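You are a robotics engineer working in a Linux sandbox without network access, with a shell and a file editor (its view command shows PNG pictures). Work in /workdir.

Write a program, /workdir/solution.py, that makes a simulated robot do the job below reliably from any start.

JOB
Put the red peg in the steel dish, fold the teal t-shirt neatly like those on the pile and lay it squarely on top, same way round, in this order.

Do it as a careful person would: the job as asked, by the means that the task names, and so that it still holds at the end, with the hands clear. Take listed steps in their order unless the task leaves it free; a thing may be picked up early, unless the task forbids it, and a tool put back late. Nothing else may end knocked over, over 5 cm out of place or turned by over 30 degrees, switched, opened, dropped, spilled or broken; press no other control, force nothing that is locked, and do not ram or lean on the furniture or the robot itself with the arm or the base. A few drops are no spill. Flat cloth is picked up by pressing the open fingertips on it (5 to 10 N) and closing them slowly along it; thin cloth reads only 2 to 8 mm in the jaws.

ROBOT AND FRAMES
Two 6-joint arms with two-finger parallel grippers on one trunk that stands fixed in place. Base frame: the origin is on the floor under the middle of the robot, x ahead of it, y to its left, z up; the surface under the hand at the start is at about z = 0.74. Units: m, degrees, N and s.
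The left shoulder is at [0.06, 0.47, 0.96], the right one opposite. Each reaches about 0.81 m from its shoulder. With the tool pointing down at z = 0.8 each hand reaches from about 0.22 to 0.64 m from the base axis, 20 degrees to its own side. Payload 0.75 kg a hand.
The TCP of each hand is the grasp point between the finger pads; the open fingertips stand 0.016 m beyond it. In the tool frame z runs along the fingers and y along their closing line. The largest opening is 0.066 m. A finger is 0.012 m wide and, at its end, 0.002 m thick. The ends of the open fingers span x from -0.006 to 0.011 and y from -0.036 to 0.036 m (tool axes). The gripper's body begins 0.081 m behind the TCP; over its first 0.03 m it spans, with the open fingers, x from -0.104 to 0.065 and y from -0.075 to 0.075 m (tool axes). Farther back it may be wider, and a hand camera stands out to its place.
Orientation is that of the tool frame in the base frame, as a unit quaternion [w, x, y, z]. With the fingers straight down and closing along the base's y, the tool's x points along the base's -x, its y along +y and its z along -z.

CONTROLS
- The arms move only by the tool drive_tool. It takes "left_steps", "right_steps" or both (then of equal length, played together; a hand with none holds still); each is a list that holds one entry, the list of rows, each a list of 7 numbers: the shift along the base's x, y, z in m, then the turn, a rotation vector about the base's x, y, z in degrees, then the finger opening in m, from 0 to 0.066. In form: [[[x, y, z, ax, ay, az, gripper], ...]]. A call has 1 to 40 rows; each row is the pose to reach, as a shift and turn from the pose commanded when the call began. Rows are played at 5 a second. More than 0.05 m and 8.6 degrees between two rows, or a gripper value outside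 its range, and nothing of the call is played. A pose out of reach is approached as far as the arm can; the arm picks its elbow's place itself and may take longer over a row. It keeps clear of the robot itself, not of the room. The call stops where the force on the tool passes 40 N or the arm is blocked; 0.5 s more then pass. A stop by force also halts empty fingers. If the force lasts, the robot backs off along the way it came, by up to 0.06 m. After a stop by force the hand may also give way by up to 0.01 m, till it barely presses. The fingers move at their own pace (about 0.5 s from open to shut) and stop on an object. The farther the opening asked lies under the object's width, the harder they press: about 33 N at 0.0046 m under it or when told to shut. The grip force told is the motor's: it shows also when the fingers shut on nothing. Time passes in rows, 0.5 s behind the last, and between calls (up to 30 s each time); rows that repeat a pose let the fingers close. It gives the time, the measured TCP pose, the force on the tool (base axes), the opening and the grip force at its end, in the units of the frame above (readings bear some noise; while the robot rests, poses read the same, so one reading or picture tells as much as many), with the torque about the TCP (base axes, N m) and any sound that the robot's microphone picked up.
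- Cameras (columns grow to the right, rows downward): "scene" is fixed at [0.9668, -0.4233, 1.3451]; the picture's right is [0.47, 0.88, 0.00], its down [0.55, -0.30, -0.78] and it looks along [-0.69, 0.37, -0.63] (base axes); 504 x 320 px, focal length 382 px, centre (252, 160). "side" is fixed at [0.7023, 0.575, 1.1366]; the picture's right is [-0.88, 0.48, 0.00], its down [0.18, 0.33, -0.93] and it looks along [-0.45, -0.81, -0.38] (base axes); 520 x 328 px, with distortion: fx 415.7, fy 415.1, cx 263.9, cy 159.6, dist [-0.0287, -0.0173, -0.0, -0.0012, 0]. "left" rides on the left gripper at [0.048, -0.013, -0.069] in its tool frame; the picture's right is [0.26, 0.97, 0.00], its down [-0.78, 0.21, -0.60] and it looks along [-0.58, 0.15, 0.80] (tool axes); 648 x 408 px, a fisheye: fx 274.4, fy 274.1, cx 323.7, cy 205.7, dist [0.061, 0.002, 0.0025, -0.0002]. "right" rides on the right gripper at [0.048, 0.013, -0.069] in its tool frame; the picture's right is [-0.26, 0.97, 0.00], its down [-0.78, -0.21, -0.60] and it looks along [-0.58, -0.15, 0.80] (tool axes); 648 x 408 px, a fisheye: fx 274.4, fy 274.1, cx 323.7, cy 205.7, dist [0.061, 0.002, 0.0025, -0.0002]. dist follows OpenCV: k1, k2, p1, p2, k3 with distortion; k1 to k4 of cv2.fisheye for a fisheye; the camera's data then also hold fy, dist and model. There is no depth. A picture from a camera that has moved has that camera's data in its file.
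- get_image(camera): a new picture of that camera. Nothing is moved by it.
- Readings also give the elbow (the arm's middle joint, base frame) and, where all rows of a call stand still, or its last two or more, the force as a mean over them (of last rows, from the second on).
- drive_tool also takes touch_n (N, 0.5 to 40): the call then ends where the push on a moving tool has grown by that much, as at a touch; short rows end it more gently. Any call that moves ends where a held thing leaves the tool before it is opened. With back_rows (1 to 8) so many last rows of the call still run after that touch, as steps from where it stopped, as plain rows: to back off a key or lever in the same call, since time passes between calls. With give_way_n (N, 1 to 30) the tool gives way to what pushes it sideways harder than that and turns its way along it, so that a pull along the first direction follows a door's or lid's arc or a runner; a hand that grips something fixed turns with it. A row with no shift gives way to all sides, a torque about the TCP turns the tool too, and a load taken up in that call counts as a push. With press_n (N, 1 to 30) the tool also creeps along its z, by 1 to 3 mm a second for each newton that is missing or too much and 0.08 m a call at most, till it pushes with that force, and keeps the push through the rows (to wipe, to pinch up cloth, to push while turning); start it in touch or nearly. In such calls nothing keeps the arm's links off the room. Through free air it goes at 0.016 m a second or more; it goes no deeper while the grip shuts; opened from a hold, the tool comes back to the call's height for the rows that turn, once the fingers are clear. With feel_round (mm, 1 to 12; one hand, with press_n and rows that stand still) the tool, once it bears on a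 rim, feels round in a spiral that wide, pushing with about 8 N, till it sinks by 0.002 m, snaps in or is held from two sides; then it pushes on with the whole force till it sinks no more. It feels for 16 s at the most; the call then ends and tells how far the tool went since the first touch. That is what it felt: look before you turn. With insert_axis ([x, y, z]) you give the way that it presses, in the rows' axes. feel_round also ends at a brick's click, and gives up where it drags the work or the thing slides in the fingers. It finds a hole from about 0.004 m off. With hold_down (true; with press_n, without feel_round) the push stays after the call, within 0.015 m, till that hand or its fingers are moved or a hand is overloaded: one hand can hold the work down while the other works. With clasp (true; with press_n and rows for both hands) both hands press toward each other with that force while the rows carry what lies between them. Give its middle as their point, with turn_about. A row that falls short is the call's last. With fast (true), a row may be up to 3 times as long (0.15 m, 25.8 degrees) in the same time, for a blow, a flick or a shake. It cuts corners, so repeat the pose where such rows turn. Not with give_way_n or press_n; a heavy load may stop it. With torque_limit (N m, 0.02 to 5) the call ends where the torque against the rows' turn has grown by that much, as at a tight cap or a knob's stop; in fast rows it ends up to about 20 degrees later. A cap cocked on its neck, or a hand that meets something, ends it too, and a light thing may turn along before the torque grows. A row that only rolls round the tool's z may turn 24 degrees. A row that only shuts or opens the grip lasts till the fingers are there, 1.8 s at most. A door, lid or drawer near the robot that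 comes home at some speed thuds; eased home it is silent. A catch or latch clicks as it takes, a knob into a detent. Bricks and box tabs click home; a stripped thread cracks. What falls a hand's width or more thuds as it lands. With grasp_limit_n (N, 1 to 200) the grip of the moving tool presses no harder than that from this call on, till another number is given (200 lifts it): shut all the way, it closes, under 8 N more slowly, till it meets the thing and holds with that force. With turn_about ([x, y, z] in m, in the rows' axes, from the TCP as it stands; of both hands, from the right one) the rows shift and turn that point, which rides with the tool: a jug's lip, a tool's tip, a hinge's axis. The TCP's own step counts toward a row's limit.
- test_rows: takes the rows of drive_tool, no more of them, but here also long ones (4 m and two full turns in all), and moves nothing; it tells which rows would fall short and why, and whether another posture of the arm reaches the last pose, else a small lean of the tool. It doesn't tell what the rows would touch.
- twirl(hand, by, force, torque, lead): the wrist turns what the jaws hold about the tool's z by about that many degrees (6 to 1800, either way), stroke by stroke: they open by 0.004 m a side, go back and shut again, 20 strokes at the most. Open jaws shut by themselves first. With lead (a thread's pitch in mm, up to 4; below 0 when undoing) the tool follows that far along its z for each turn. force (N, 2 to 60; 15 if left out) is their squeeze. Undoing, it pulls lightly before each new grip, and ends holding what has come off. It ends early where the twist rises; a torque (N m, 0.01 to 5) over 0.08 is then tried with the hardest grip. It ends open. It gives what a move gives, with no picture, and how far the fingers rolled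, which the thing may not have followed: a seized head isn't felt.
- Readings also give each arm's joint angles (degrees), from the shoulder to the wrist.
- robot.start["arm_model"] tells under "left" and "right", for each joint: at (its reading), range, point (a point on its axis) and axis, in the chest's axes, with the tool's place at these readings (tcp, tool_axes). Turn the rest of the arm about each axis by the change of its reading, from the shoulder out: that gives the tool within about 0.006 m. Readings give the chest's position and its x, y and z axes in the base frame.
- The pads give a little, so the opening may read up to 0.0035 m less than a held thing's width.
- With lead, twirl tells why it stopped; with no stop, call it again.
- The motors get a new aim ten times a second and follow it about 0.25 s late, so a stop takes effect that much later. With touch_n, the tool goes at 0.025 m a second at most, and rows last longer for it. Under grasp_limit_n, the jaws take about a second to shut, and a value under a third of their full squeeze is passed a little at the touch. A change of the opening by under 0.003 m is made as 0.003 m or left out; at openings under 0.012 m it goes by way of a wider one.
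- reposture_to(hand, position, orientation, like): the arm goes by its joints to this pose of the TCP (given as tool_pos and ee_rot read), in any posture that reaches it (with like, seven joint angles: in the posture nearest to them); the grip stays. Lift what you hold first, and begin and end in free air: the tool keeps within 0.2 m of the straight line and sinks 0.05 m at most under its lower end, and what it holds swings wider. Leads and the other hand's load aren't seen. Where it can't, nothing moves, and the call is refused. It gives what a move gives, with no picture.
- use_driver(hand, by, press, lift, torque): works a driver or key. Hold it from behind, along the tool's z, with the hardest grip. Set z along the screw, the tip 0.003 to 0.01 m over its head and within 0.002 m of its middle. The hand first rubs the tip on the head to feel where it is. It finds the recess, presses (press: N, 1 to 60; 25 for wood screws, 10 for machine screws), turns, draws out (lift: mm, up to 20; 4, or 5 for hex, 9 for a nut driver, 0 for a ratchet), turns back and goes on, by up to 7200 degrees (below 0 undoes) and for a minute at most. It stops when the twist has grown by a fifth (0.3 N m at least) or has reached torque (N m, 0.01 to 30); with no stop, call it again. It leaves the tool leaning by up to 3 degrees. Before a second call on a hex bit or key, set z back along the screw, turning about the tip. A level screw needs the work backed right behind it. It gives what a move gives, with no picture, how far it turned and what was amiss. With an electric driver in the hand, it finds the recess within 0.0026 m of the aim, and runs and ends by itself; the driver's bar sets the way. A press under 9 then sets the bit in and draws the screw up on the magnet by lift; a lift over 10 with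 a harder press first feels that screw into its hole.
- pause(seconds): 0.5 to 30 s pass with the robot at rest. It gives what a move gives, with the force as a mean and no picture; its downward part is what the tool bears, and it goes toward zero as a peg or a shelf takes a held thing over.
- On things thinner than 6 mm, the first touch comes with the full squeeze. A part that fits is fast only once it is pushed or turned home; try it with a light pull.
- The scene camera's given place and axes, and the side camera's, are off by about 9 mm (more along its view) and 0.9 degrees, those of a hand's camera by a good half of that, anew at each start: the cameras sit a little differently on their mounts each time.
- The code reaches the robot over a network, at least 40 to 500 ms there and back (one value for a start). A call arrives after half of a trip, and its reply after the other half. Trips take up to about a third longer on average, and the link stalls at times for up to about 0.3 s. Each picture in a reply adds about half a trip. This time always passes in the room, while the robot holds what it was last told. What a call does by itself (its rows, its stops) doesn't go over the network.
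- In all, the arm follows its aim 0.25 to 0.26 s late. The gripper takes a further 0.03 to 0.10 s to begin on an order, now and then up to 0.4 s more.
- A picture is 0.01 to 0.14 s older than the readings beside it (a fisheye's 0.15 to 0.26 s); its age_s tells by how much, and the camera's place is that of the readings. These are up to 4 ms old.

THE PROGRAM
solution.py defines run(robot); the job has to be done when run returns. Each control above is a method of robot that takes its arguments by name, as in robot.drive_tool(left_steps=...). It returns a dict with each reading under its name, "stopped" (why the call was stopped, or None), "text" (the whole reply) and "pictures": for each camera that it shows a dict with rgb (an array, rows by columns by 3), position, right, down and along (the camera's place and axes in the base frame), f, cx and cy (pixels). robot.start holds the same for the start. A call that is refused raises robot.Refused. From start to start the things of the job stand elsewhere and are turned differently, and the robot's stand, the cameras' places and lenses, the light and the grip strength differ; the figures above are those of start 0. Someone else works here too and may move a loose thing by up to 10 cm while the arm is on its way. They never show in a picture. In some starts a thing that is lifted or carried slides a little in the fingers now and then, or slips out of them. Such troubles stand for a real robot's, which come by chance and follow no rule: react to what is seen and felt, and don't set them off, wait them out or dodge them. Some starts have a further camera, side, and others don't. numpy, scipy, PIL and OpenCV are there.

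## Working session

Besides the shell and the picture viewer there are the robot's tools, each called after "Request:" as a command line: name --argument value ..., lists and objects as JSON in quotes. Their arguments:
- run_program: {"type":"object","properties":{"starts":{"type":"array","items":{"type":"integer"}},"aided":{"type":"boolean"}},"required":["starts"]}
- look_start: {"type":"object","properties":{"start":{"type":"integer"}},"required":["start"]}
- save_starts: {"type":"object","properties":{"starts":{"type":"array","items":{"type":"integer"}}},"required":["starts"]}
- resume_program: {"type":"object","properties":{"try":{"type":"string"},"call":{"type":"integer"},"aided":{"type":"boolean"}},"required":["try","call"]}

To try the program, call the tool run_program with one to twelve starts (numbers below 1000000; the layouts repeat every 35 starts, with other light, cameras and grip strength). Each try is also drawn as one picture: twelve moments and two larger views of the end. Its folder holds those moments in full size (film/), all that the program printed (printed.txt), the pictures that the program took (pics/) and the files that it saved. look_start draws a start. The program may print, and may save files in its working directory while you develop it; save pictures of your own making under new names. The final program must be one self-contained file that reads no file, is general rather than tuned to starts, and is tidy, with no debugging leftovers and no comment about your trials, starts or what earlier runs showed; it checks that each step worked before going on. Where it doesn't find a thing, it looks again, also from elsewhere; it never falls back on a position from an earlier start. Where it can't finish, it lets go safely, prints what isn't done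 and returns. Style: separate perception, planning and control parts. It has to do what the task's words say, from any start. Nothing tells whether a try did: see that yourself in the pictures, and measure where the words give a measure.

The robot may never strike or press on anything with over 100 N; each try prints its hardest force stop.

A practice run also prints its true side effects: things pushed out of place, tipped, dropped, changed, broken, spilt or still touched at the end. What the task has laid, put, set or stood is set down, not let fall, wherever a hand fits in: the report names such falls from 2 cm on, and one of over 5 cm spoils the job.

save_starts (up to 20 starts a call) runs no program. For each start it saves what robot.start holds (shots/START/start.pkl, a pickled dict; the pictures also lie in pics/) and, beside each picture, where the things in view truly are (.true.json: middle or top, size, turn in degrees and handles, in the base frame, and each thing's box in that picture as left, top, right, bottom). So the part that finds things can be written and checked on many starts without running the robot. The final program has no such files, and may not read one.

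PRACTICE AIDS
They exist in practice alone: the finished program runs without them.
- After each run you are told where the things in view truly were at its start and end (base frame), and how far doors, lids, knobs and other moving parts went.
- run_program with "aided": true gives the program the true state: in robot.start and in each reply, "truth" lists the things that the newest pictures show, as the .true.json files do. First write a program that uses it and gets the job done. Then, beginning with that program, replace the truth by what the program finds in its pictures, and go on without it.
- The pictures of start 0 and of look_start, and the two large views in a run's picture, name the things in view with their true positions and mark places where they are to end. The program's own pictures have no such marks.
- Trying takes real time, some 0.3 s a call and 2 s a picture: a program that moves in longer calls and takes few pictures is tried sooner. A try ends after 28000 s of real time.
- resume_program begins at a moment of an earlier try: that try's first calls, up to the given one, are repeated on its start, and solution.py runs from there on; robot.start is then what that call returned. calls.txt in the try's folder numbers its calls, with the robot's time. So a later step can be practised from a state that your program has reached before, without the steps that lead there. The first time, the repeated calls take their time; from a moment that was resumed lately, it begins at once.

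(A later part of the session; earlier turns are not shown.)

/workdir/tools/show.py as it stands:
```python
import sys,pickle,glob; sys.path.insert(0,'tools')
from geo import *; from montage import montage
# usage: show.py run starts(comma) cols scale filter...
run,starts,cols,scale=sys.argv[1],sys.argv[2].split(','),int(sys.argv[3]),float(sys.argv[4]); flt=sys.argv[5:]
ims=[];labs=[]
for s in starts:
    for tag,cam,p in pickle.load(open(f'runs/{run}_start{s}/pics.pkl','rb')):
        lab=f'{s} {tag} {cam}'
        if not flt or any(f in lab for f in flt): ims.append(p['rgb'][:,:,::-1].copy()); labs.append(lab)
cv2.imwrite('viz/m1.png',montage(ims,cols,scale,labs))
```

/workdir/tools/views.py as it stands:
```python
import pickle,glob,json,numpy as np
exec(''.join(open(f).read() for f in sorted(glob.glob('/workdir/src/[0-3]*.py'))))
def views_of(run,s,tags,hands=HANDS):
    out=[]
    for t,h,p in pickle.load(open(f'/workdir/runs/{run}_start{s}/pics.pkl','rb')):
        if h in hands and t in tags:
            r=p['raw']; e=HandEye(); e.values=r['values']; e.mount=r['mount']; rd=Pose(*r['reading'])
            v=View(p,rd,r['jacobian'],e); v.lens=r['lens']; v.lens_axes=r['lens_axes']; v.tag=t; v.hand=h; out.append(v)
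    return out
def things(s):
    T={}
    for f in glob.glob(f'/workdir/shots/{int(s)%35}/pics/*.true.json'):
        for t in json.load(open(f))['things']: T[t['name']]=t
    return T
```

Request:
run_program --starts '[12,13,14,15,16,17,18,19,20,21,22,23]'

```text
start 12: the program ran to its end; ended at 216 s after 142 calls; force stops 0; side effects: none; picture: runs/014_start12/film.png
truly, at the start (base frame, m): red peg middle [0.313, -0.161, 0.748], turned -4.0 degrees; tee dish top [0.56, -0.35, 0.744], turned -90.0 degrees; teal t-shirt middle [0.482, 0.127, 0.742], its own corners (two of the hem, then the upper outer ends) [[0.252, -0.042, 0.742], [0.249, 0.291, 0.742], [0.595, 0.38, 0.743], [0.599, -0.125, 0.743]], the middle of its top edge [0.685, 0.129, 0.742], 100% lying open; folded orange t-shirt middle [0.34, -0.397, 0.792], turned -90.0 degrees; folded yellow t-shirt middle [0.353, -0.398, 0.771], turned -89.0 degrees; folded red t-shirt middle [0.345, -0.395, 0.75], turned -91.0 degrees; steel dish middle [0.56, -0.35, 0.754], turned -90.0 degrees
truly, at the end (base frame, m): red peg middle [0.56, -0.354, 0.752], turned -87.0 degrees; tee dish top [0.56, -0.35, 0.744], turned -90.0 degrees; teal t-shirt middle [0.343, -0.402, 0.819], its own corners (two of the hem, then the upper outer ends) [[0.466, -0.317, 0.794], [0.462, -0.475, 0.798], [0.347, -0.356, 0.827], [0.34, -0.452, 0.808]], the middle of its top edge [0.428, -0.39, 0.811], 28% lying open; folded orange t-shirt middle [0.34, -0.397, 0.792], turned -90.0 degrees; folded yellow t-shirt middle [0.353, -0.398, 0.771], turned -89.0 degrees; folded red t-shirt middle [0.345, -0.395, 0.75], turned -91.0 degrees; steel dish middle [0.56, -0.35, 0.754], turned -90.0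 degrees; green key cap middle [0.37, 0.485, 0.75], turned 180.0 degrees; silver key cap middle [0.295, 0.485, 0.75], turned 180.0 degrees; silver key cap middle [0.37, 0.54, 0.75], turned 180.0 degrees; silver key cap middle [0.295, 0.54, 0.75], turned 180.0 degrees; black display block middle [0.465, 0.54, 0.746], turned -90.0 degrees; silver key cap middle [0.37, 0.595, 0.75], turned 180.0 degrees; red key cap middle [0.295, 0.595, 0.75], turned 180.0 degrees; red peg box middle [0.43, -0.605, 0.755], turned -3.0 degrees; yellow laundry soap middle [0.295, -0.605, 0.755], turned 3.0 degrees

start 13: the program ran to its end; ended at 264 s after 142 calls; force stops 0; side effects: none; picture: runs/014_start13/film.png
truly, at the start (base frame, m): red peg middle [0.382, -0.114, 0.748], turned -43.0 degrees; tee dish top [0.56, -0.35, 0.744], turned -90.0 degrees; teal t-shirt middle [0.476, 0.146, 0.742], its own corners (two of the hem, then the upper outer ends) [[0.261, -0.04, 0.742], [0.231, 0.291, 0.742], [0.568, 0.408, 0.743], [0.613, -0.095, 0.743]], the middle of its top edge [0.678, 0.165, 0.742], 100% lying open; folded orange t-shirt middle [0.349, -0.403, 0.792], turned -86.0 degrees; folded yellow t-shirt middle [0.362, -0.401, 0.771], turned -85.0 degrees; folded red t-shirt middle [0.356, -0.398, 0.75], turned -87.0 degrees; steel dish middle [0.56, -0.35, 0.754], turned -90.0 degrees
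truly, at the end (base frame, m): red peg middle [0.553, -0.349, 0.752], turned -93.0 degrees; tee dish top [0.557, -0.351, 0.744], turned -90.0 degrees; teal t-shirt middle [0.361, -0.404, 0.823], its own corners (two of the hem, then the upper outer ends) [[0.419, -0.299, 0.813], [0.391, -0.363, 0.804], [0.364, -0.358, 0.832], [0.384, -0.443, 0.815]], the middle of its top edge [0.475, -0.4, 0.823], 24% lying open; folded orange t-shirt middle [0.349, -0.403, 0.792], turned -86.0 degrees; folded yellow t-shirt middle [0.362, -0.401, 0.771], turned -85.0 degrees; folded red t-shirt middle [0.356, -0.398, 0.75], turned -87.0 degrees; steel dish middle [0.557, -0.351, 0.754], turned -90.0 degrees; green key cap middle [0.37, 0.485, 0.75], turned 180.0 degrees; silver key cap middle [0.295, 0.485, 0.75], turned 180.0 degrees; silver key cap middle [0.37, 0.54, 0.75], turned 180.0 degrees; silver key cap middle [0.295, 0.54, 0.75], turned 180.0 degrees; black display block middle [0.465, 0.54, 0.746], turned -90.0 degrees; silver key cap middle [0.37, 0.595, 0.75], turned 180.0 degrees; red key cap middle [0.295, 0.595, 0.75], turned 180.0 degrees; red peg box middle [0.43, -0.605, 0.755], turned -3.0 degrees; yellow laundry soap middle [0.295, -0.605, 0.755], turned 3.0 degrees

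start 14: the program ran to its end; ended at 211 s after 142 calls; force stops 0; side effects: none; picture: runs/014_start14/film.png
truly, at the start (base frame, m): red peg middle [0.378, -0.248, 0.748], turned 121.0 degrees; tee dish top [0.51, -0.35, 0.744], turned -90.0 degrees; teal t-shirt middle [0.451, 0.131, 0.742], its own corners (two of the hem, then the upper outer ends) [[0.216, -0.03, 0.742], [0.223, 0.303, 0.742], [0.572, 0.381, 0.743], [0.56, -0.124, 0.743]], the middle of its top edge [0.654, 0.126, 0.742], 100% lying open; steel dish middle [0.51, -0.35, 0.754], turned -90.0 degrees; folded orange t-shirt middle [0.303, -0.426, 0.792], turned -89.0 degrees; folded yellow t-shirt middle [0.316, -0.426, 0.771], turned -88.0 degrees; folded red t-shirt middle [0.308, -0.423, 0.75], turned -90.0 degrees; red peg box middle [0.38, -0.605, 0.755], turned -3.0 degrees
truly, at the end (base frame, m): red peg middle [0.501, -0.353, 0.752], turned 87.0 degrees; tee dish top [0.51, -0.35, 0.744], turned -90.0 degrees; teal t-shirt middle [0.291, -0.431, 0.82], its own corners (two of the hem, then the upper outer ends) [[0.414, -0.365, 0.806], [0.409, -0.529, 0.778], [0.302, -0.401, 0.834], [0.279, -0.476, 0.806]], the middle of its top edge [0.371, -0.431, 0.808], 26% lying open; folded orange t-shirt middle [0.303, -0.426, 0.792], turned -89.0 degrees; folded yellow t-shirt middle [0.316, -0.426, 0.771], turned -88.0 degrees; folded red t-shirt middle [0.308, -0.423, 0.75], turned -90.0 degrees; steel dish middle [0.51, -0.35, 0.754], turned -90.0 degrees; green key cap middle [0.32, 0.485, 0.75], turned 180.0 degrees; silver key cap middle [0.245, 0.485, 0.75], turned 180.0 degrees; silver key cap middle [0.32, 0.54, 0.75], turned -180.0 degrees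; black display block middle [0.415, 0.54, 0.746], turned -90.0 degrees; silver key cap middle [0.245, 0.54, 0.75], turned -180.0 degrees; silver key cap middle [0.32, 0.595, 0.75], turned 180.0 degrees; red key cap middle [0.245, 0.595, 0.75], turned 180.0 degrees; red peg box middle [0.38, -0.605, 0.755], turned -3.0 degrees; yellow laundry soap middle [0.245, -0.605, 0.755], turned 3.0 degrees

start 15: the program ran to its end; ended at 29 s after 24 calls; force stops 0; side effects: none; picture: runs/014_start15/film.png
truly, at the start (base frame, m): red peg middle [0.314, -0.147, 0.748], turned -111.0 degrees; tee dish top [0.56, -0.3, 0.744], turned -90.0 degrees; teal t-shirt middle [0.484, 0.172, 0.742], its own corners (two of the hem, then the upper outer ends) [[0.267, -0.013, 0.742], [0.24, 0.319, 0.742], [0.578, 0.433, 0.743], [0.619, -0.07, 0.743]], the middle of its top edge [0.686, 0.189, 0.742], 100% lying open; folded orange t-shirt middle [0.344, -0.354, 0.792], turned -88.0 degrees; folded yellow t-shirt middle [0.357, -0.353, 0.771], turned -87.0 degrees; folded red t-shirt middle [0.35, -0.35, 0.75], turned -89.0 degrees; steel dish middle [0.56, -0.3, 0.754], turned -90.0 degrees; red peg box middle [0.43, -0.555, 0.755], turned -3.0 degrees
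truly, at the end (base frame, m): red peg middle [0.314, -0.147, 0.748], turned -111.0 degrees; tee dish top [0.56, -0.3, 0.744], turned -90.0 degrees; teal t-shirt middle [0.484, 0.172, 0.742], its own corners (two of the hem, then the upper outer ends) [[0.267, -0.013, 0.742], [0.24, 0.319, 0.742], [0.578, 0.433, 0.743], [0.619, -0.07, 0.743]], the middle of its top edge [0.686, 0.189, 0.742], 100% lying open; steel dish middle [0.56, -0.3, 0.754], turned -90.0 degrees; folded yellow t-shirt middle [0.357, -0.359, 0.771], turned -88.0 degrees; folded red t-shirt middle [0.348, -0.354, 0.75], turned -91.0 degrees; folded orange t-shirt middle [0.335, -0.383, 0.792], turned -103.0 degrees; silver key cap middle [0.295, 0.535, 0.75], turned 180.0 degrees; green key cap middle [0.37, 0.535, 0.75], turned 180.0 degrees; silver key cap middle [0.295, 0.59, 0.75], turned 180.0 degrees; black display block middle [0.465, 0.59, 0.746], turned -90.0 degrees; red key cap middle [0.295, 0.645, 0.75], turned 180.0 degrees; red peg box middle [0.43, -0.555, 0.755], turned -3.0 degrees
EXC TypeError: unsupported operand type(s) for +: 'NoneType' and 'float'

start 16: the program ran to its end; ended at 193 s after 142 calls; force stops 0; side effects: none; picture: runs/014_start16/film.png
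truly, at the start (base frame, m): red peg middle [0.396, -0.099, 0.748], turned -174.0 degrees; tee dish top [0.56, -0.35, 0.744], turned -90.0 degrees; teal t-shirt middle [0.474, 0.128, 0.742], its own corners (two of the hem, then the upper outer ends) [[0.261, -0.061, 0.742], [0.227, 0.27, 0.742], [0.563, 0.391, 0.743], [0.614, -0.111, 0.743]], the middle of its top edge [0.676, 0.149, 0.742], 100% lying open; folded orange t-shirt middle [0.356, -0.434, 0.792], turned -91.0 degrees; folded yellow t-shirt middle [0.367, -0.436, 0.771], turned -90.0 degrees; steel dish middle [0.56, -0.35, 0.754], turned -90.0 degrees; folded red t-shirt middle [0.36, -0.432, 0.75], turned -92.0 degrees; red peg box middle [0.43, -0.605, 0.755], turned -3.0 degrees; yellow laundry soap middle [0.295, -0.605, 0.755], turned 3.0 degrees
truly, at the end (base frame, m): red peg middle [0.553, -0.35, 0.752], turned 91.0 degrees; tee dish top [0.56, -0.35, 0.744], turned -90.0 degrees; teal t-shirt middle [0.359, -0.438, 0.819], its own corners (two of the hem, then the upper outer ends) [[0.483, -0.37, 0.793], [0.484, -0.503, 0.81], [0.375, -0.397, 0.83], [0.37, -0.487, 0.81]], the middle of its top edge [0.454, -0.458, 0.817], 26% lying open; folded orange t-shirt middle [0.356, -0.434, 0.792], turned -91.0 degrees; folded yellow t-shirt middle [0.367, -0.436, 0.771], turned -90.0 degrees; folded red t-shirt middle [0.36, -0.432, 0.75], turned -92.0 degrees; steel dish middle [0.56, -0.35, 0.754], turned -90.0 degrees; green key cap middle [0.37, 0.485, 0.75], turned 180.0 degrees; silver key cap middle [0.295, 0.485, 0.75], turned 180.0 degrees; silver key cap middle [0.37, 0.54, 0.75], turned 180.0 degrees; silver key cap middle [0.295, 0.54, 0.75], turned 180.0 degrees; black display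 block middle [0.465, 0.54, 0.746], turned -90.0 degrees; silver key cap middle [0.37, 0.595, 0.75], turned 180.0 degrees; red peg box middle [0.43, -0.605, 0.755], turned -3.0 degrees; red key cap middle [0.295, 0.595, 0.75], turned 180.0 degrees; yellow laundry soap middle [0.295, -0.605, 0.755], turned 3.0 degrees

start 17: the program ran to its end; ended at 194 s after 142 calls; force stops 0; side effects: none; picture: runs/014_start17/film.png
truly, at the start (base frame, m): red peg middle [0.3, -0.123, 0.748], turned -127.0 degrees; tee dish top [0.51, -0.35, 0.744], turned -90.0 degrees; teal t-shirt middle [0.45, 0.072, 0.743], its own corners (two of the hem, then the upper outer ends) [[0.248, -0.124, 0.743], [0.199, 0.206, 0.743], [0.53, 0.336, 0.743], [0.595, -0.163, 0.743]], the middle of its top edge [0.651, 0.098, 0.742], 100% lying open; folded orange t-shirt middle [0.304, -0.406, 0.792], turned -88.0 degrees; folded yellow t-shirt middle [0.317, -0.405, 0.771], turned -87.0 degrees; folded red t-shirt middle [0.31, -0.402, 0.75], turned -89.0 degrees; steel dish middle [0.51, -0.35, 0.754], turned -90.0 degrees
truly, at the end (base frame, m): red peg middle [0.506, -0.366, 0.752], turned 92.0 degrees; tee dish top [0.51, -0.35, 0.744], turned -90.0 degrees; teal t-shirt middle [0.323, -0.397, 0.826], its own corners (two of the hem, then the upper outer ends) [[0.42, -0.323, 0.787], [0.419, -0.381, 0.803], [0.364, -0.385, 0.839], [0.318, -0.454, 0.812]], the middle of its top edge [0.395, -0.405, 0.81], 19% lying open; folded orange t-shirt middle [0.304, -0.406, 0.792], turned -88.0 degrees; folded yellow t-shirt middle [0.317, -0.405, 0.771], turned -87.0 degrees; folded red t-shirt middle [0.31, -0.402, 0.75], turned -89.0 degrees; steel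 dish middle [0.51, -0.35, 0.754], turned -90.0 degrees; green key cap middle [0.32, 0.485, 0.75], turned 180.0 degrees; silver key cap middle [0.245, 0.485, 0.75], turned 180.0 degrees; silver key cap middle [0.32, 0.54, 0.75], turned -180.0 degrees; black display block middle [0.415, 0.54, 0.746], turned -90.0 degrees; silver key cap middle [0.245, 0.54, 0.75], turned -180.0 degrees; silver key cap middle [0.32, 0.595, 0.75], turned 180.0 degrees; red key cap middle [0.245, 0.595, 0.75], turned 180.0 degrees; red peg box middle [0.38, -0.605, 0.755], turned -3.0 degrees; yellow laundry soap middle [0.245, -0.605, 0.755], turned 3.0 degrees

start 18: the program ran to its end; ended at 220 s after 142 calls; force stops 0; side effects: none; picture: runs/014_start18/film.png
truly, at the start (base frame, m): red peg middle [0.406, -0.185, 0.748], turned -155.0 degrees; tee dish top [0.51, -0.35, 0.744], turned -90.0 degrees; teal t-shirt middle [0.472, 0.165, 0.742], its own corners (two of the hem, then the upper outer ends) [[0.249, -0.013, 0.742], [0.233, 0.32, 0.742], [0.574, 0.423, 0.743], [0.6, -0.081, 0.743]], the middle of its top edge [0.675, 0.175, 0.742], 100% lying open; folded orange t-shirt middle [0.297, -0.377, 0.792], turned -88.0 degrees; folded yellow t-shirt middle [0.31, -0.376, 0.771], turned -87.0 degrees; folded red t-shirt middle [0.302, -0.373, 0.75], turned -90.0 degrees; steel dish middle [0.51, -0.35, 0.754], turned -90.0 degrees; red peg box middle [0.38, -0.605, 0.755], turned -3.0 degrees; yellow laundry soap middle [0.245, -0.605, 0.755], turned 3.0 degrees
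truly, at the end (base frame, m): red peg middle [0.505, -0.353, 0.752], turned 94.0 degrees; tee dish top [0.51, -0.35, 0.744], turned -90.0 degrees; teal t-shirt middle [0.319, -0.374, 0.823], its own corners (two of the hem, then the upper outer ends) [[0.371, -0.279, 0.803], [0.381, -0.412, 0.804], [0.363, -0.331, 0.833], [0.36, -0.392, 0.813]], the middle of its top edge [0.392, -0.368, 0.804], 24% lying open; folded orange t-shirt middle [0.297, -0.377, 0.792], turned -88.0 degrees; folded yellow t-shirt middle [0.31, -0.376, 0.771], turned -87.0 degrees; folded red t-shirt middle [0.302, -0.373, 0.75], turned -90.0 degrees; steel dish middle [0.51, -0.35, 0.754], turned -90.0 degrees; green key cap middle [0.32, 0.485, 0.75], turned 180.0 degrees; silver key cap middle [0.245, 0.485, 0.75], turned 180.0 degrees; silver key cap middle [0.32, 0.54, 0.75], turned 180.0 degrees; black display block middle [0.415, 0.54, 0.746], turned -90.0 degrees; silver key cap middle [0.245, 0.54, 0.75], turned 180.0 degrees; silver key cap middle [0.32, 0.595, 0.75], turned 180.0 degrees; red key cap middle [0.245, 0.595, 0.75], turned 180.0 degrees

start 19: the program ran to its end; ended at 250 s after 142 calls; force stops 0; side effects: none; picture: runs/014_start19/film.png
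truly, at the start (base frame, m): red peg middle [0.309, -0.159, 0.748], turned -157.0 degrees; tee dish top [0.56, -0.35, 0.744], turned -90.0 degrees; teal t-shirt middle [0.483, 0.133, 0.742], its own corners (two of the hem, then the upper outer ends) [[0.297, -0.083, 0.742], [0.219, 0.241, 0.742], [0.536, 0.405, 0.743], [0.653, -0.085, 0.743]], the middle of its top edge [0.68, 0.181, 0.742], 100% lying open; folded orange t-shirt middle [0.341, -0.415, 0.792], turned -91.0 degrees; folded yellow t-shirt middle [0.353, -0.417, 0.771], turned -89.0 degrees; folded red t-shirt middle [0.345, -0.413, 0.75], turned -92.0 degrees; steel dish middle [0.56, -0.35, 0.754], turned -90.0 degrees
truly, at the end (base frame, m): red peg middle [0.557, -0.353, 0.752], turned 92.0 degrees; tee dish top [0.56, -0.35, 0.744], turned -90.0 degrees; teal t-shirt middle [0.34, -0.419, 0.82], its own corners (two of the hem, then the upper outer ends) [[0.464, -0.34, 0.784], [0.45, -0.521, 0.781], [0.339, -0.387, 0.822], [0.323, -0.489, 0.813]], the middle of its top edge [0.437, -0.441, 0.814], 25% lying open; folded orange t-shirt middle [0.341, -0.415, 0.792], turned -91.0 degrees; folded yellow t-shirt middle [0.353, -0.417, 0.771], turned -89.0 degrees; folded red t-shirt middle [0.345, -0.413, 0.75], turned -92.0 degrees; steel dish middle [0.56, -0.35, 0.754], turned -90.0 degrees; green key cap middle [0.37, 0.485, 0.75], turned 180.0 degrees; silver key cap middle [0.295, 0.485, 0.75], turned 180.0 degrees; silver key cap middle [0.37, 0.54, 0.75], turned 180.0 degrees; silver key cap middle [0.295, 0.54, 0.75], turned 180.0 degrees; black display block middle [0.465, 0.54, 0.746], turned -90.0 degrees; silver key cap middle [0.37, 0.595, 0.75], turned 180.0 degrees; red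 key cap middle [0.295, 0.595, 0.75], turned 180.0 degrees; red peg box middle [0.43, -0.605, 0.755], turned -3.0 degrees; yellow laundry soap middle [0.295, -0.605, 0.755], turned 3.0 degrees

start 20: the program ran to its end; ended at 229 s after 150 calls; force stops 0; side effects: none; picture: runs/014_start20/film.png
truly, at the start (base frame, m): red peg middle [0.462, -0.204, 0.748], turned 0.0 degrees; tee dish top [0.56, -0.35, 0.744], turned -90.0 degrees; teal t-shirt middle [0.508, 0.145, 0.742], its own corners (two of the hem, then the upper outer ends) [[0.289, -0.038, 0.742], [0.265, 0.294, 0.742], [0.604, 0.405, 0.743], [0.641, -0.098, 0.743]], the middle of its top edge [0.71, 0.16, 0.742], 100% lying open; folded orange t-shirt middle [0.351, -0.348, 0.792], turned -97.0 degrees; folded yellow t-shirt middle [0.361, -0.356, 0.771], turned -96.0 degrees; folded red t-shirt middle [0.355, -0.352, 0.75], turned -98.0 degrees; steel dish middle [0.56, -0.35, 0.754], turned -90.0 degrees
truly, at the end (base frame, m): red peg middle [0.553, -0.356, 0.752], turned -88.0 degrees; tee dish top [0.56, -0.35, 0.744], turned -90.0 degrees; teal t-shirt middle [0.37, -0.348, 0.826], its own corners (two of the hem, then the upper outer ends) [[0.499, -0.306, 0.781], [0.423, -0.356, 0.804], [0.396, -0.348, 0.832], [0.382, -0.41, 0.818]], the middle of its top edge [0.418, -0.378, 0.807], 20% lying open; folded orange t-shirt middle [0.351, -0.348, 0.792], turned -97.0 degrees; folded yellow t-shirt middle [0.361, -0.356, 0.771], turned -96.0 degrees; folded red t-shirt middle [0.355, -0.352, 0.75], turned -98.0 degrees; steel dish middle [0.56, -0.35, 0.754], turned -90.0 degrees; green key cap middle [0.37, 0.485, 0.75], turned 180.0 degrees; silver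 key cap middle [0.295, 0.485, 0.75], turned 180.0 degrees; silver key cap middle [0.37, 0.54, 0.75], turned 180.0 degrees; silver key cap middle [0.295, 0.54, 0.75], turned 180.0 degrees; black display block middle [0.465, 0.54, 0.746], turned -90.0 degrees; silver key cap middle [0.37, 0.595, 0.75], turned 180.0 degrees; red key cap middle [0.295, 0.595, 0.75], turned 180.0 degrees

start 21: the program ran to its end; ended at 239 s after 142 calls; force stops 0; side effects: none; picture: runs/014_start21/film.png
truly, at the start (base frame, m): red peg middle [0.345, -0.13, 0.748], turned -94.0 degrees; tee dish top [0.56, -0.35, 0.744], turned -90.0 degrees; teal t-shirt middle [0.499, 0.114, 0.742], its own corners (two of the hem, then the upper outer ends) [[0.294, -0.085, 0.742], [0.246, 0.245, 0.742], [0.576, 0.38, 0.743], [0.649, -0.119, 0.743]], the middle of its top edge [0.7, 0.143, 0.742], 100% lying open; folded orange t-shirt middle [0.354, -0.404, 0.792], turned -93.0 degrees; folded yellow t-shirt middle [0.364, -0.408, 0.771], turned -92.0 degrees; folded red t-shirt middle [0.358, -0.405, 0.75], turned -95.0 degrees; steel dish middle [0.56, -0.35, 0.754], turned -90.0 degrees
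truly, at the end (base frame, m): red peg middle [0.553, -0.356, 0.752], turned 92.0 degrees; tee dish top [0.56, -0.35, 0.744], turned -90.0 degrees; teal t-shirt middle [0.363, -0.41, 0.824], its own corners (two of the hem, then the upper outer ends) [[0.478, -0.396, 0.785], [0.43, -0.385, 0.803], [0.367, -0.383, 0.847], [0.368, -0.446, 0.819]], the middle of its top edge [0.47, -0.422, 0.832], 22% lying open; folded orange t-shirt middle [0.354, -0.404, 0.792], turned -93.0 degrees; folded yellow t-shirt middle [0.364, -0.408, 0.771], turned -92.0 degrees; folded red t-shirt middle [0.358, -0.405, 0.75], turned -95.0 degrees; steel dish middle [0.56, -0.35, 0.754], turned -90.0 degrees; silver key cap middle [0.295, 0.485, 0.75], turned 180.0 degrees; green key cap middle [0.37, 0.485, 0.75], turned 180.0 degrees; silver key cap middle [0.295, 0.54, 0.75], turned 180.0 degrees; silver key cap middle [0.37, 0.54, 0.75], turned 180.0 degrees; black display block middle [0.465, 0.54, 0.746], turned -90.0 degrees; red key cap middle [0.295, 0.595, 0.75], turned 180.0 degrees; silver key cap middle [0.37, 0.595, 0.75], turned 180.0 degrees; red peg box middle [0.43, -0.605, 0.755], turned -3.0 degrees; yellow laundry soap middle [0.295, -0.605, 0.755], turned 3.0 degrees

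start 22: the program ran to its end; ended at 210 s after 144 calls; force stops 0; side effects: none; picture: runs/014_start22/film.png
truly, at the start (base frame, m): red peg middle [0.383, -0.163, 0.748], turned -52.0 degrees; tee dish top [0.56, -0.3, 0.744], turned -90.0 degrees; teal t-shirt middle [0.497, 0.178, 0.742], its own corners (two of the hem, then the upper outer ends) [[0.284, -0.011, 0.742], [0.25, 0.32, 0.742], [0.586, 0.44, 0.743], [0.637, -0.062, 0.743]], the middle of its top edge [0.699, 0.198, 0.742], 100% lying open; folded orange t-shirt middle [0.348, -0.359, 0.792], turned -86.0 degrees; folded yellow t-shirt middle [0.36, -0.356, 0.771], turned -85.0 degrees; folded red t-shirt middle [0.354, -0.353, 0.75], turned -87.0 degrees; steel dish middle [0.56, -0.3, 0.754], turned -90.0 degrees
truly, at the end (base frame, m): red peg middle [0.551, -0.308, 0.752], turned -88.0 degrees; tee dish top [0.56, -0.3, 0.744], turned -90.0 degrees; teal t-shirt middle [0.344, -0.358, 0.821], its own corners (two of the hem, then the upper outer ends) [[0.465, -0.299, 0.796], [0.431, -0.424, 0.804], [0.353, -0.315, 0.83], [0.346, -0.415, 0.81]], the middle of its top edge [0.437, -0.353, 0.809], 23% lying open; folded orange t-shirt middle [0.348, -0.359, 0.792], turned -86.0 degrees; folded yellow t-shirt middle [0.36, -0.356, 0.771], turned -85.0 degrees; folded red t-shirt middle [0.354, -0.353, 0.75], turned -87.0 degrees; steel dish middle [0.56, -0.3, 0.754], turned -90.0 degrees; green key cap middle [0.37, 0.535, 0.75], turned 180.0 degrees; silver key cap middle [0.295, 0.535, 0.75], turned 180.0 degrees; silver key cap middle [0.37, 0.59, 0.75], turned -180.0 degrees; silver key cap middle [0.295, 0.59, 0.75], turned -180.0 degrees; black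 display block middle [0.465, 0.59, 0.746], turned -90.0 degrees; red peg box middle [0.43, -0.555, 0.755], turned -3.0 degrees; yellow laundry soap middle [0.295, -0.555, 0.755], turned 3.0 degrees; silver key cap middle [0.37, 0.645, 0.75], turned 180.0 degrees; red key cap middle [0.295, 0.645, 0.75], turned 180.0 degrees

start 23: the program ran to its end; ended at 205 s after 142 calls; force stops 0; side effects: none; picture: runs/014_start23/film.png
truly, at the start (base frame, m): red peg middle [0.225, -0.143, 0.748], turned -67.0 degrees; tee dish top [0.51, -0.3, 0.744], turned -90.0 degrees; teal t-shirt middle [0.454, 0.188, 0.742], its own corners (two of the hem, then the upper outer ends) [[0.27, -0.031, 0.742], [0.189, 0.292, 0.742], [0.503, 0.46, 0.743], [0.627, -0.029, 0.743]], the middle of its top edge [0.651, 0.237, 0.742], 100% lying open; folded orange t-shirt middle [0.307, -0.367, 0.792], turned -91.0 degrees; folded yellow t-shirt middle [0.318, -0.369, 0.771], turned -90.0 degrees; folded red t-shirt middle [0.311, -0.366, 0.75], turned -93.0 degrees; steel dish middle [0.51, -0.3, 0.754], turned -90.0 degrees
truly, at the end (base frame, m): red peg middle [0.511, -0.298, 0.752], turned -88.0 degrees; tee dish top [0.51, -0.3, 0.744], turned -90.0 degrees; teal t-shirt middle [0.308, -0.362, 0.822], its own corners (two of the hem, then the upper outer ends) [[0.445, -0.306, 0.801], [0.384, -0.362, 0.804], [0.308, -0.335, 0.839], [0.315, -0.387, 0.807]], the middle of its top edge [0.386, -0.356, 0.819], 23% lying open; folded orange t-shirt middle [0.307, -0.367, 0.792], turned -91.0 degrees; folded yellow t-shirt middle [0.318, -0.369, 0.771], turned -90.0 degrees; folded red t-shirt middle [0.311, -0.366, 0.75], turned -93.0 degrees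; steel dish middle [0.51, -0.3, 0.754], turned -90.0 degrees; green key cap middle [0.32, 0.535, 0.75], turned 180.0 degrees; silver key cap middle [0.245, 0.535, 0.75], turned 180.0 degrees; silver key cap middle [0.32, 0.59, 0.75], turned -180.0 degrees; black display block middle [0.415, 0.59, 0.746], turned -90.0 degrees; silver key cap middle [0.245, 0.59, 0.75], turned -180.0 degrees; red peg box middle [0.38, -0.555, 0.755], turned -3.0 degrees; silver key cap middle [0.32, 0.645, 0.75], turned 180.0 degrees; yellow laundry soap middle [0.245, -0.555, 0.755], turned 3.0 degrees; red key cap middle [0.245, 0.645, 0.75], turned 180.0 degrees
```

```bash
cd /workdir; cut -c1-170 runs/014_start15/log.txt | tail -32; grep -n '!!\|MISSED' runs/014_start*/log.txt | cut -c1-240; python3 tools/top.py 014 12,13,14,16,17,18,19,20,21,22,23 4 1.05 0.14,0.52,-0.58,-0.2,0.82 end; cp viz/m1.png viz/m2.png;  python3 tools/show.py 014 15 4 0.6 'side' 'peg' 'dish'
```

```text
t=7.7 right tip [ 0.443 -0.104  0.918] err [-6. -4. -4.] dR [-0.2  3.4  0.2] F [-13.9  -9.   -1.9] w 0.0659
t=10.1 left tip [0.295 0.303 0.908] err [-5.  3. -3.] dR [1.2 0.1 0.1] F [13.6 -7.5 -2.4] w 0.0659
t=10.1 right tip [ 0.31  -0.054  0.909] err [-0. -4. -2.] dR [-1.6 -0.6  0.4] F [10.3 15.5 -2.3] w 0.0659
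  SHIRT [0.259 0.158] 4.2 {} q 0.89
== side
t=14.6 right tip [ 0.33  -0.392  1.066] err [2. 3. 5.] dR [1.4 0.  0. ] F [ 0.9  1.1 -6.8] w 0.0659
t=17.7 right tip [ 0.386 -0.327  1.061] err [2. 3. 0.] dR [-0.5  0.3 -0.8] F [-13.4  -5.2  -8.1] w 0.0659
  seams 4.86 0.5
  THINGS peg ([0.318, -0.144], -111) dish ([0.562, -0.301], 92) pile (([0.349, -0.352], 2), array([0.176, 0.22 , 0.799]))
== peg
t=22.6 right tip [ 0.316 -0.148  0.856] err [-3. -5. -4.] dR [-0.5  0.1  1.2] F [-5.1 -8.1  2.9] w 0.0659
t=24.1 right tip [ 0.317 -0.145  0.789] err [-3. -4. -1.] dR [-0.3 -0.   0.8] F [2.7 1.6 5.1] w 0.0659
t=27.2 right tip [ 0.401 -0.262  0.791] err [-1.  1.  1.] dR [-1.  -1.1 -0.7] F [-0.6 -0.4 -5.7] w 0.0659
== dish
t=29.1 right tip [ 0.486 -0.164  0.885] err [2. 7. 4.] dR [-0.   0.7 -0.7] F [-20.3 -14.   -3.2] w 0.0
  dish score 0.054911110550165176
  THINGS peg ([0.318, -0.144], -111) dish ([0.562, -0.301], 92) pile (([0.349, -0.352], 2), array([0.176, 0.22 , 0.799]))
Traceback (most recent call last):
  File "solution.py", line 1223, in run
    try: main(robot)
         ~~~~^^^^^^^
  File "solution.py", line 1231, in main
    V.update(VAR.get(which(robot),{})); log(V); Job(robot).do()
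                                                ~~~~~~~~~~~~~^^
  File "solution.py", line 1144, in do
    self.put_peg_in_dish()
    ~~~~~~~~~~~~~~~~~~~~^^
  File "solution.py", line 987, in put_peg_in_dish
    down = reaching_pose("right", self.dish.origin, held_at + 0.006, tool_axes(yaw))
                                                    ~~~~~~~~^~~~~~~
TypeError: unsupported operand type(s) for +: 'NoneType' and 'float'

runs/014_start14/log.txt:142:  !! False None ["left hand out of reach, approached as far as the arm can: row 2 (row 2: the arm would meet the robot's body; short by 0.004 m and 0.0 degrees)"]
runs/014_start20/log.txt:63:  MISSED ['right']
```

View /workdir/viz/m2.png

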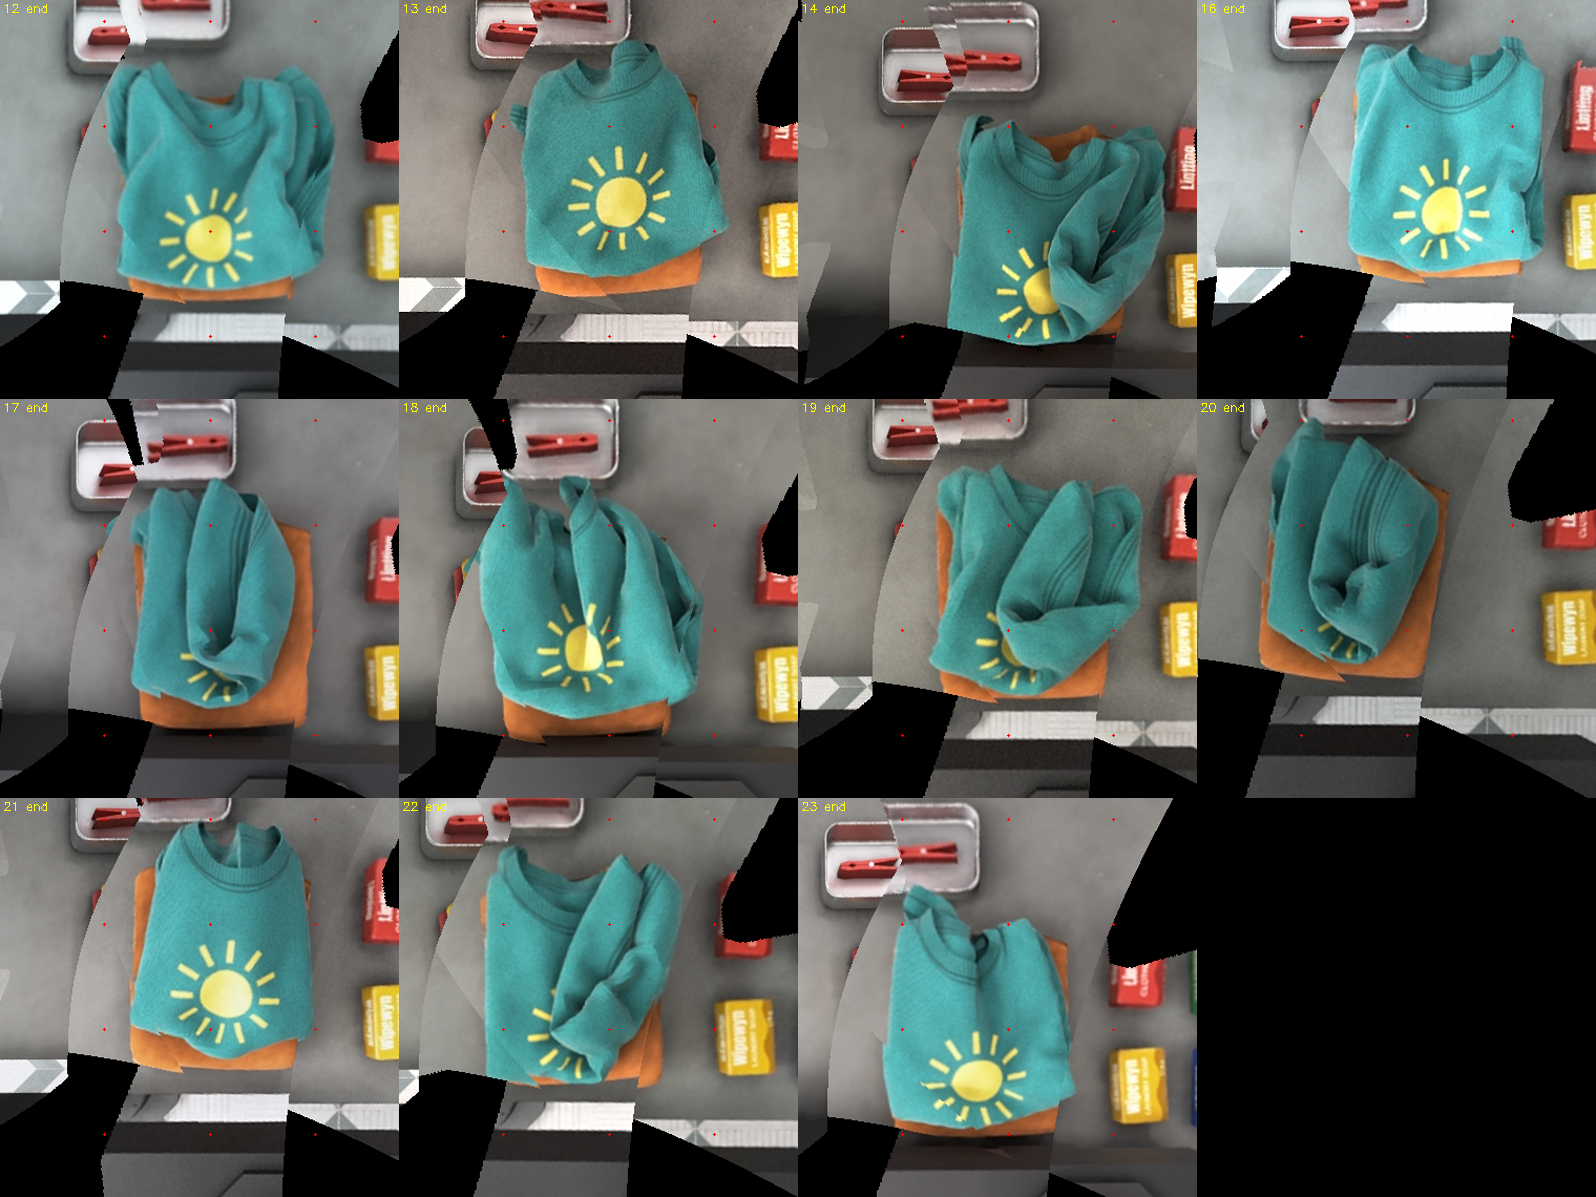

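View /workdir/viz/m1.png

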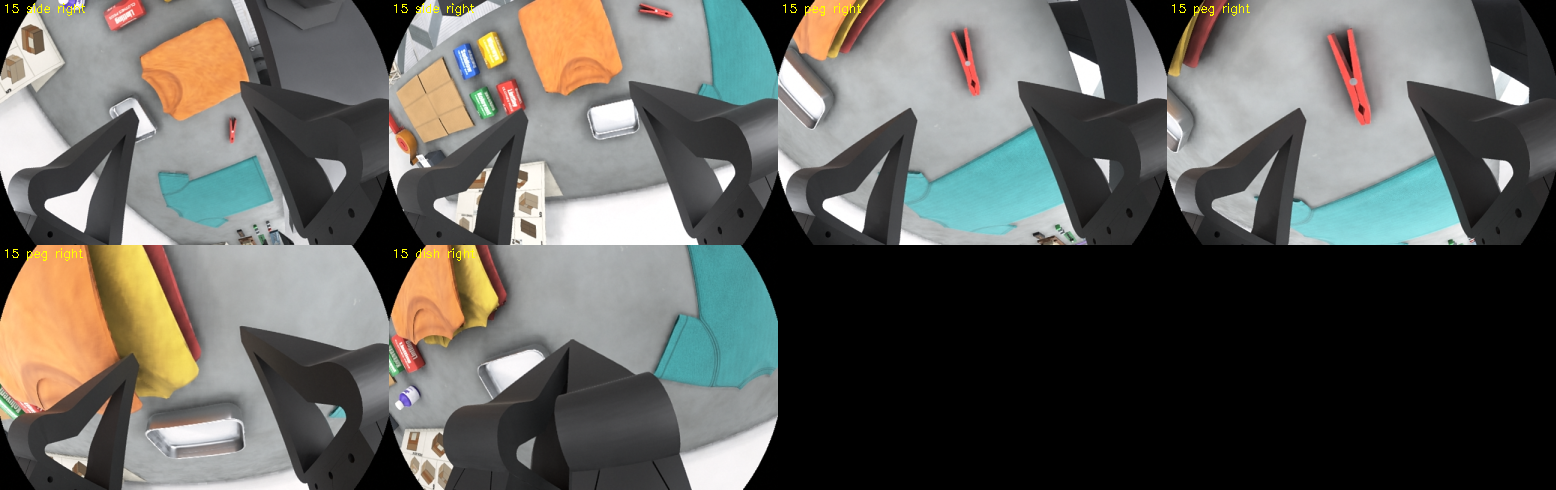

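```bash
cd /workdir && python3 tools/crop.py 014 12,13,14,16,17,18,19,20,21,22,23 6 270 hanging:scene:0:0.39,-0.01,0.91,0.16 hanging:scene:1:0.44,-0.39,0.91,0.19 laying:scene:0:P,0.07,0.17; cp viz/m1.png viz/m2.png; python3 tools/strip.py 014 12,13,14,16,17,18,19,20,21,22,23 6 1.0 0.18,0.48,0.13,0.762 half
```

```text
(no output)
```

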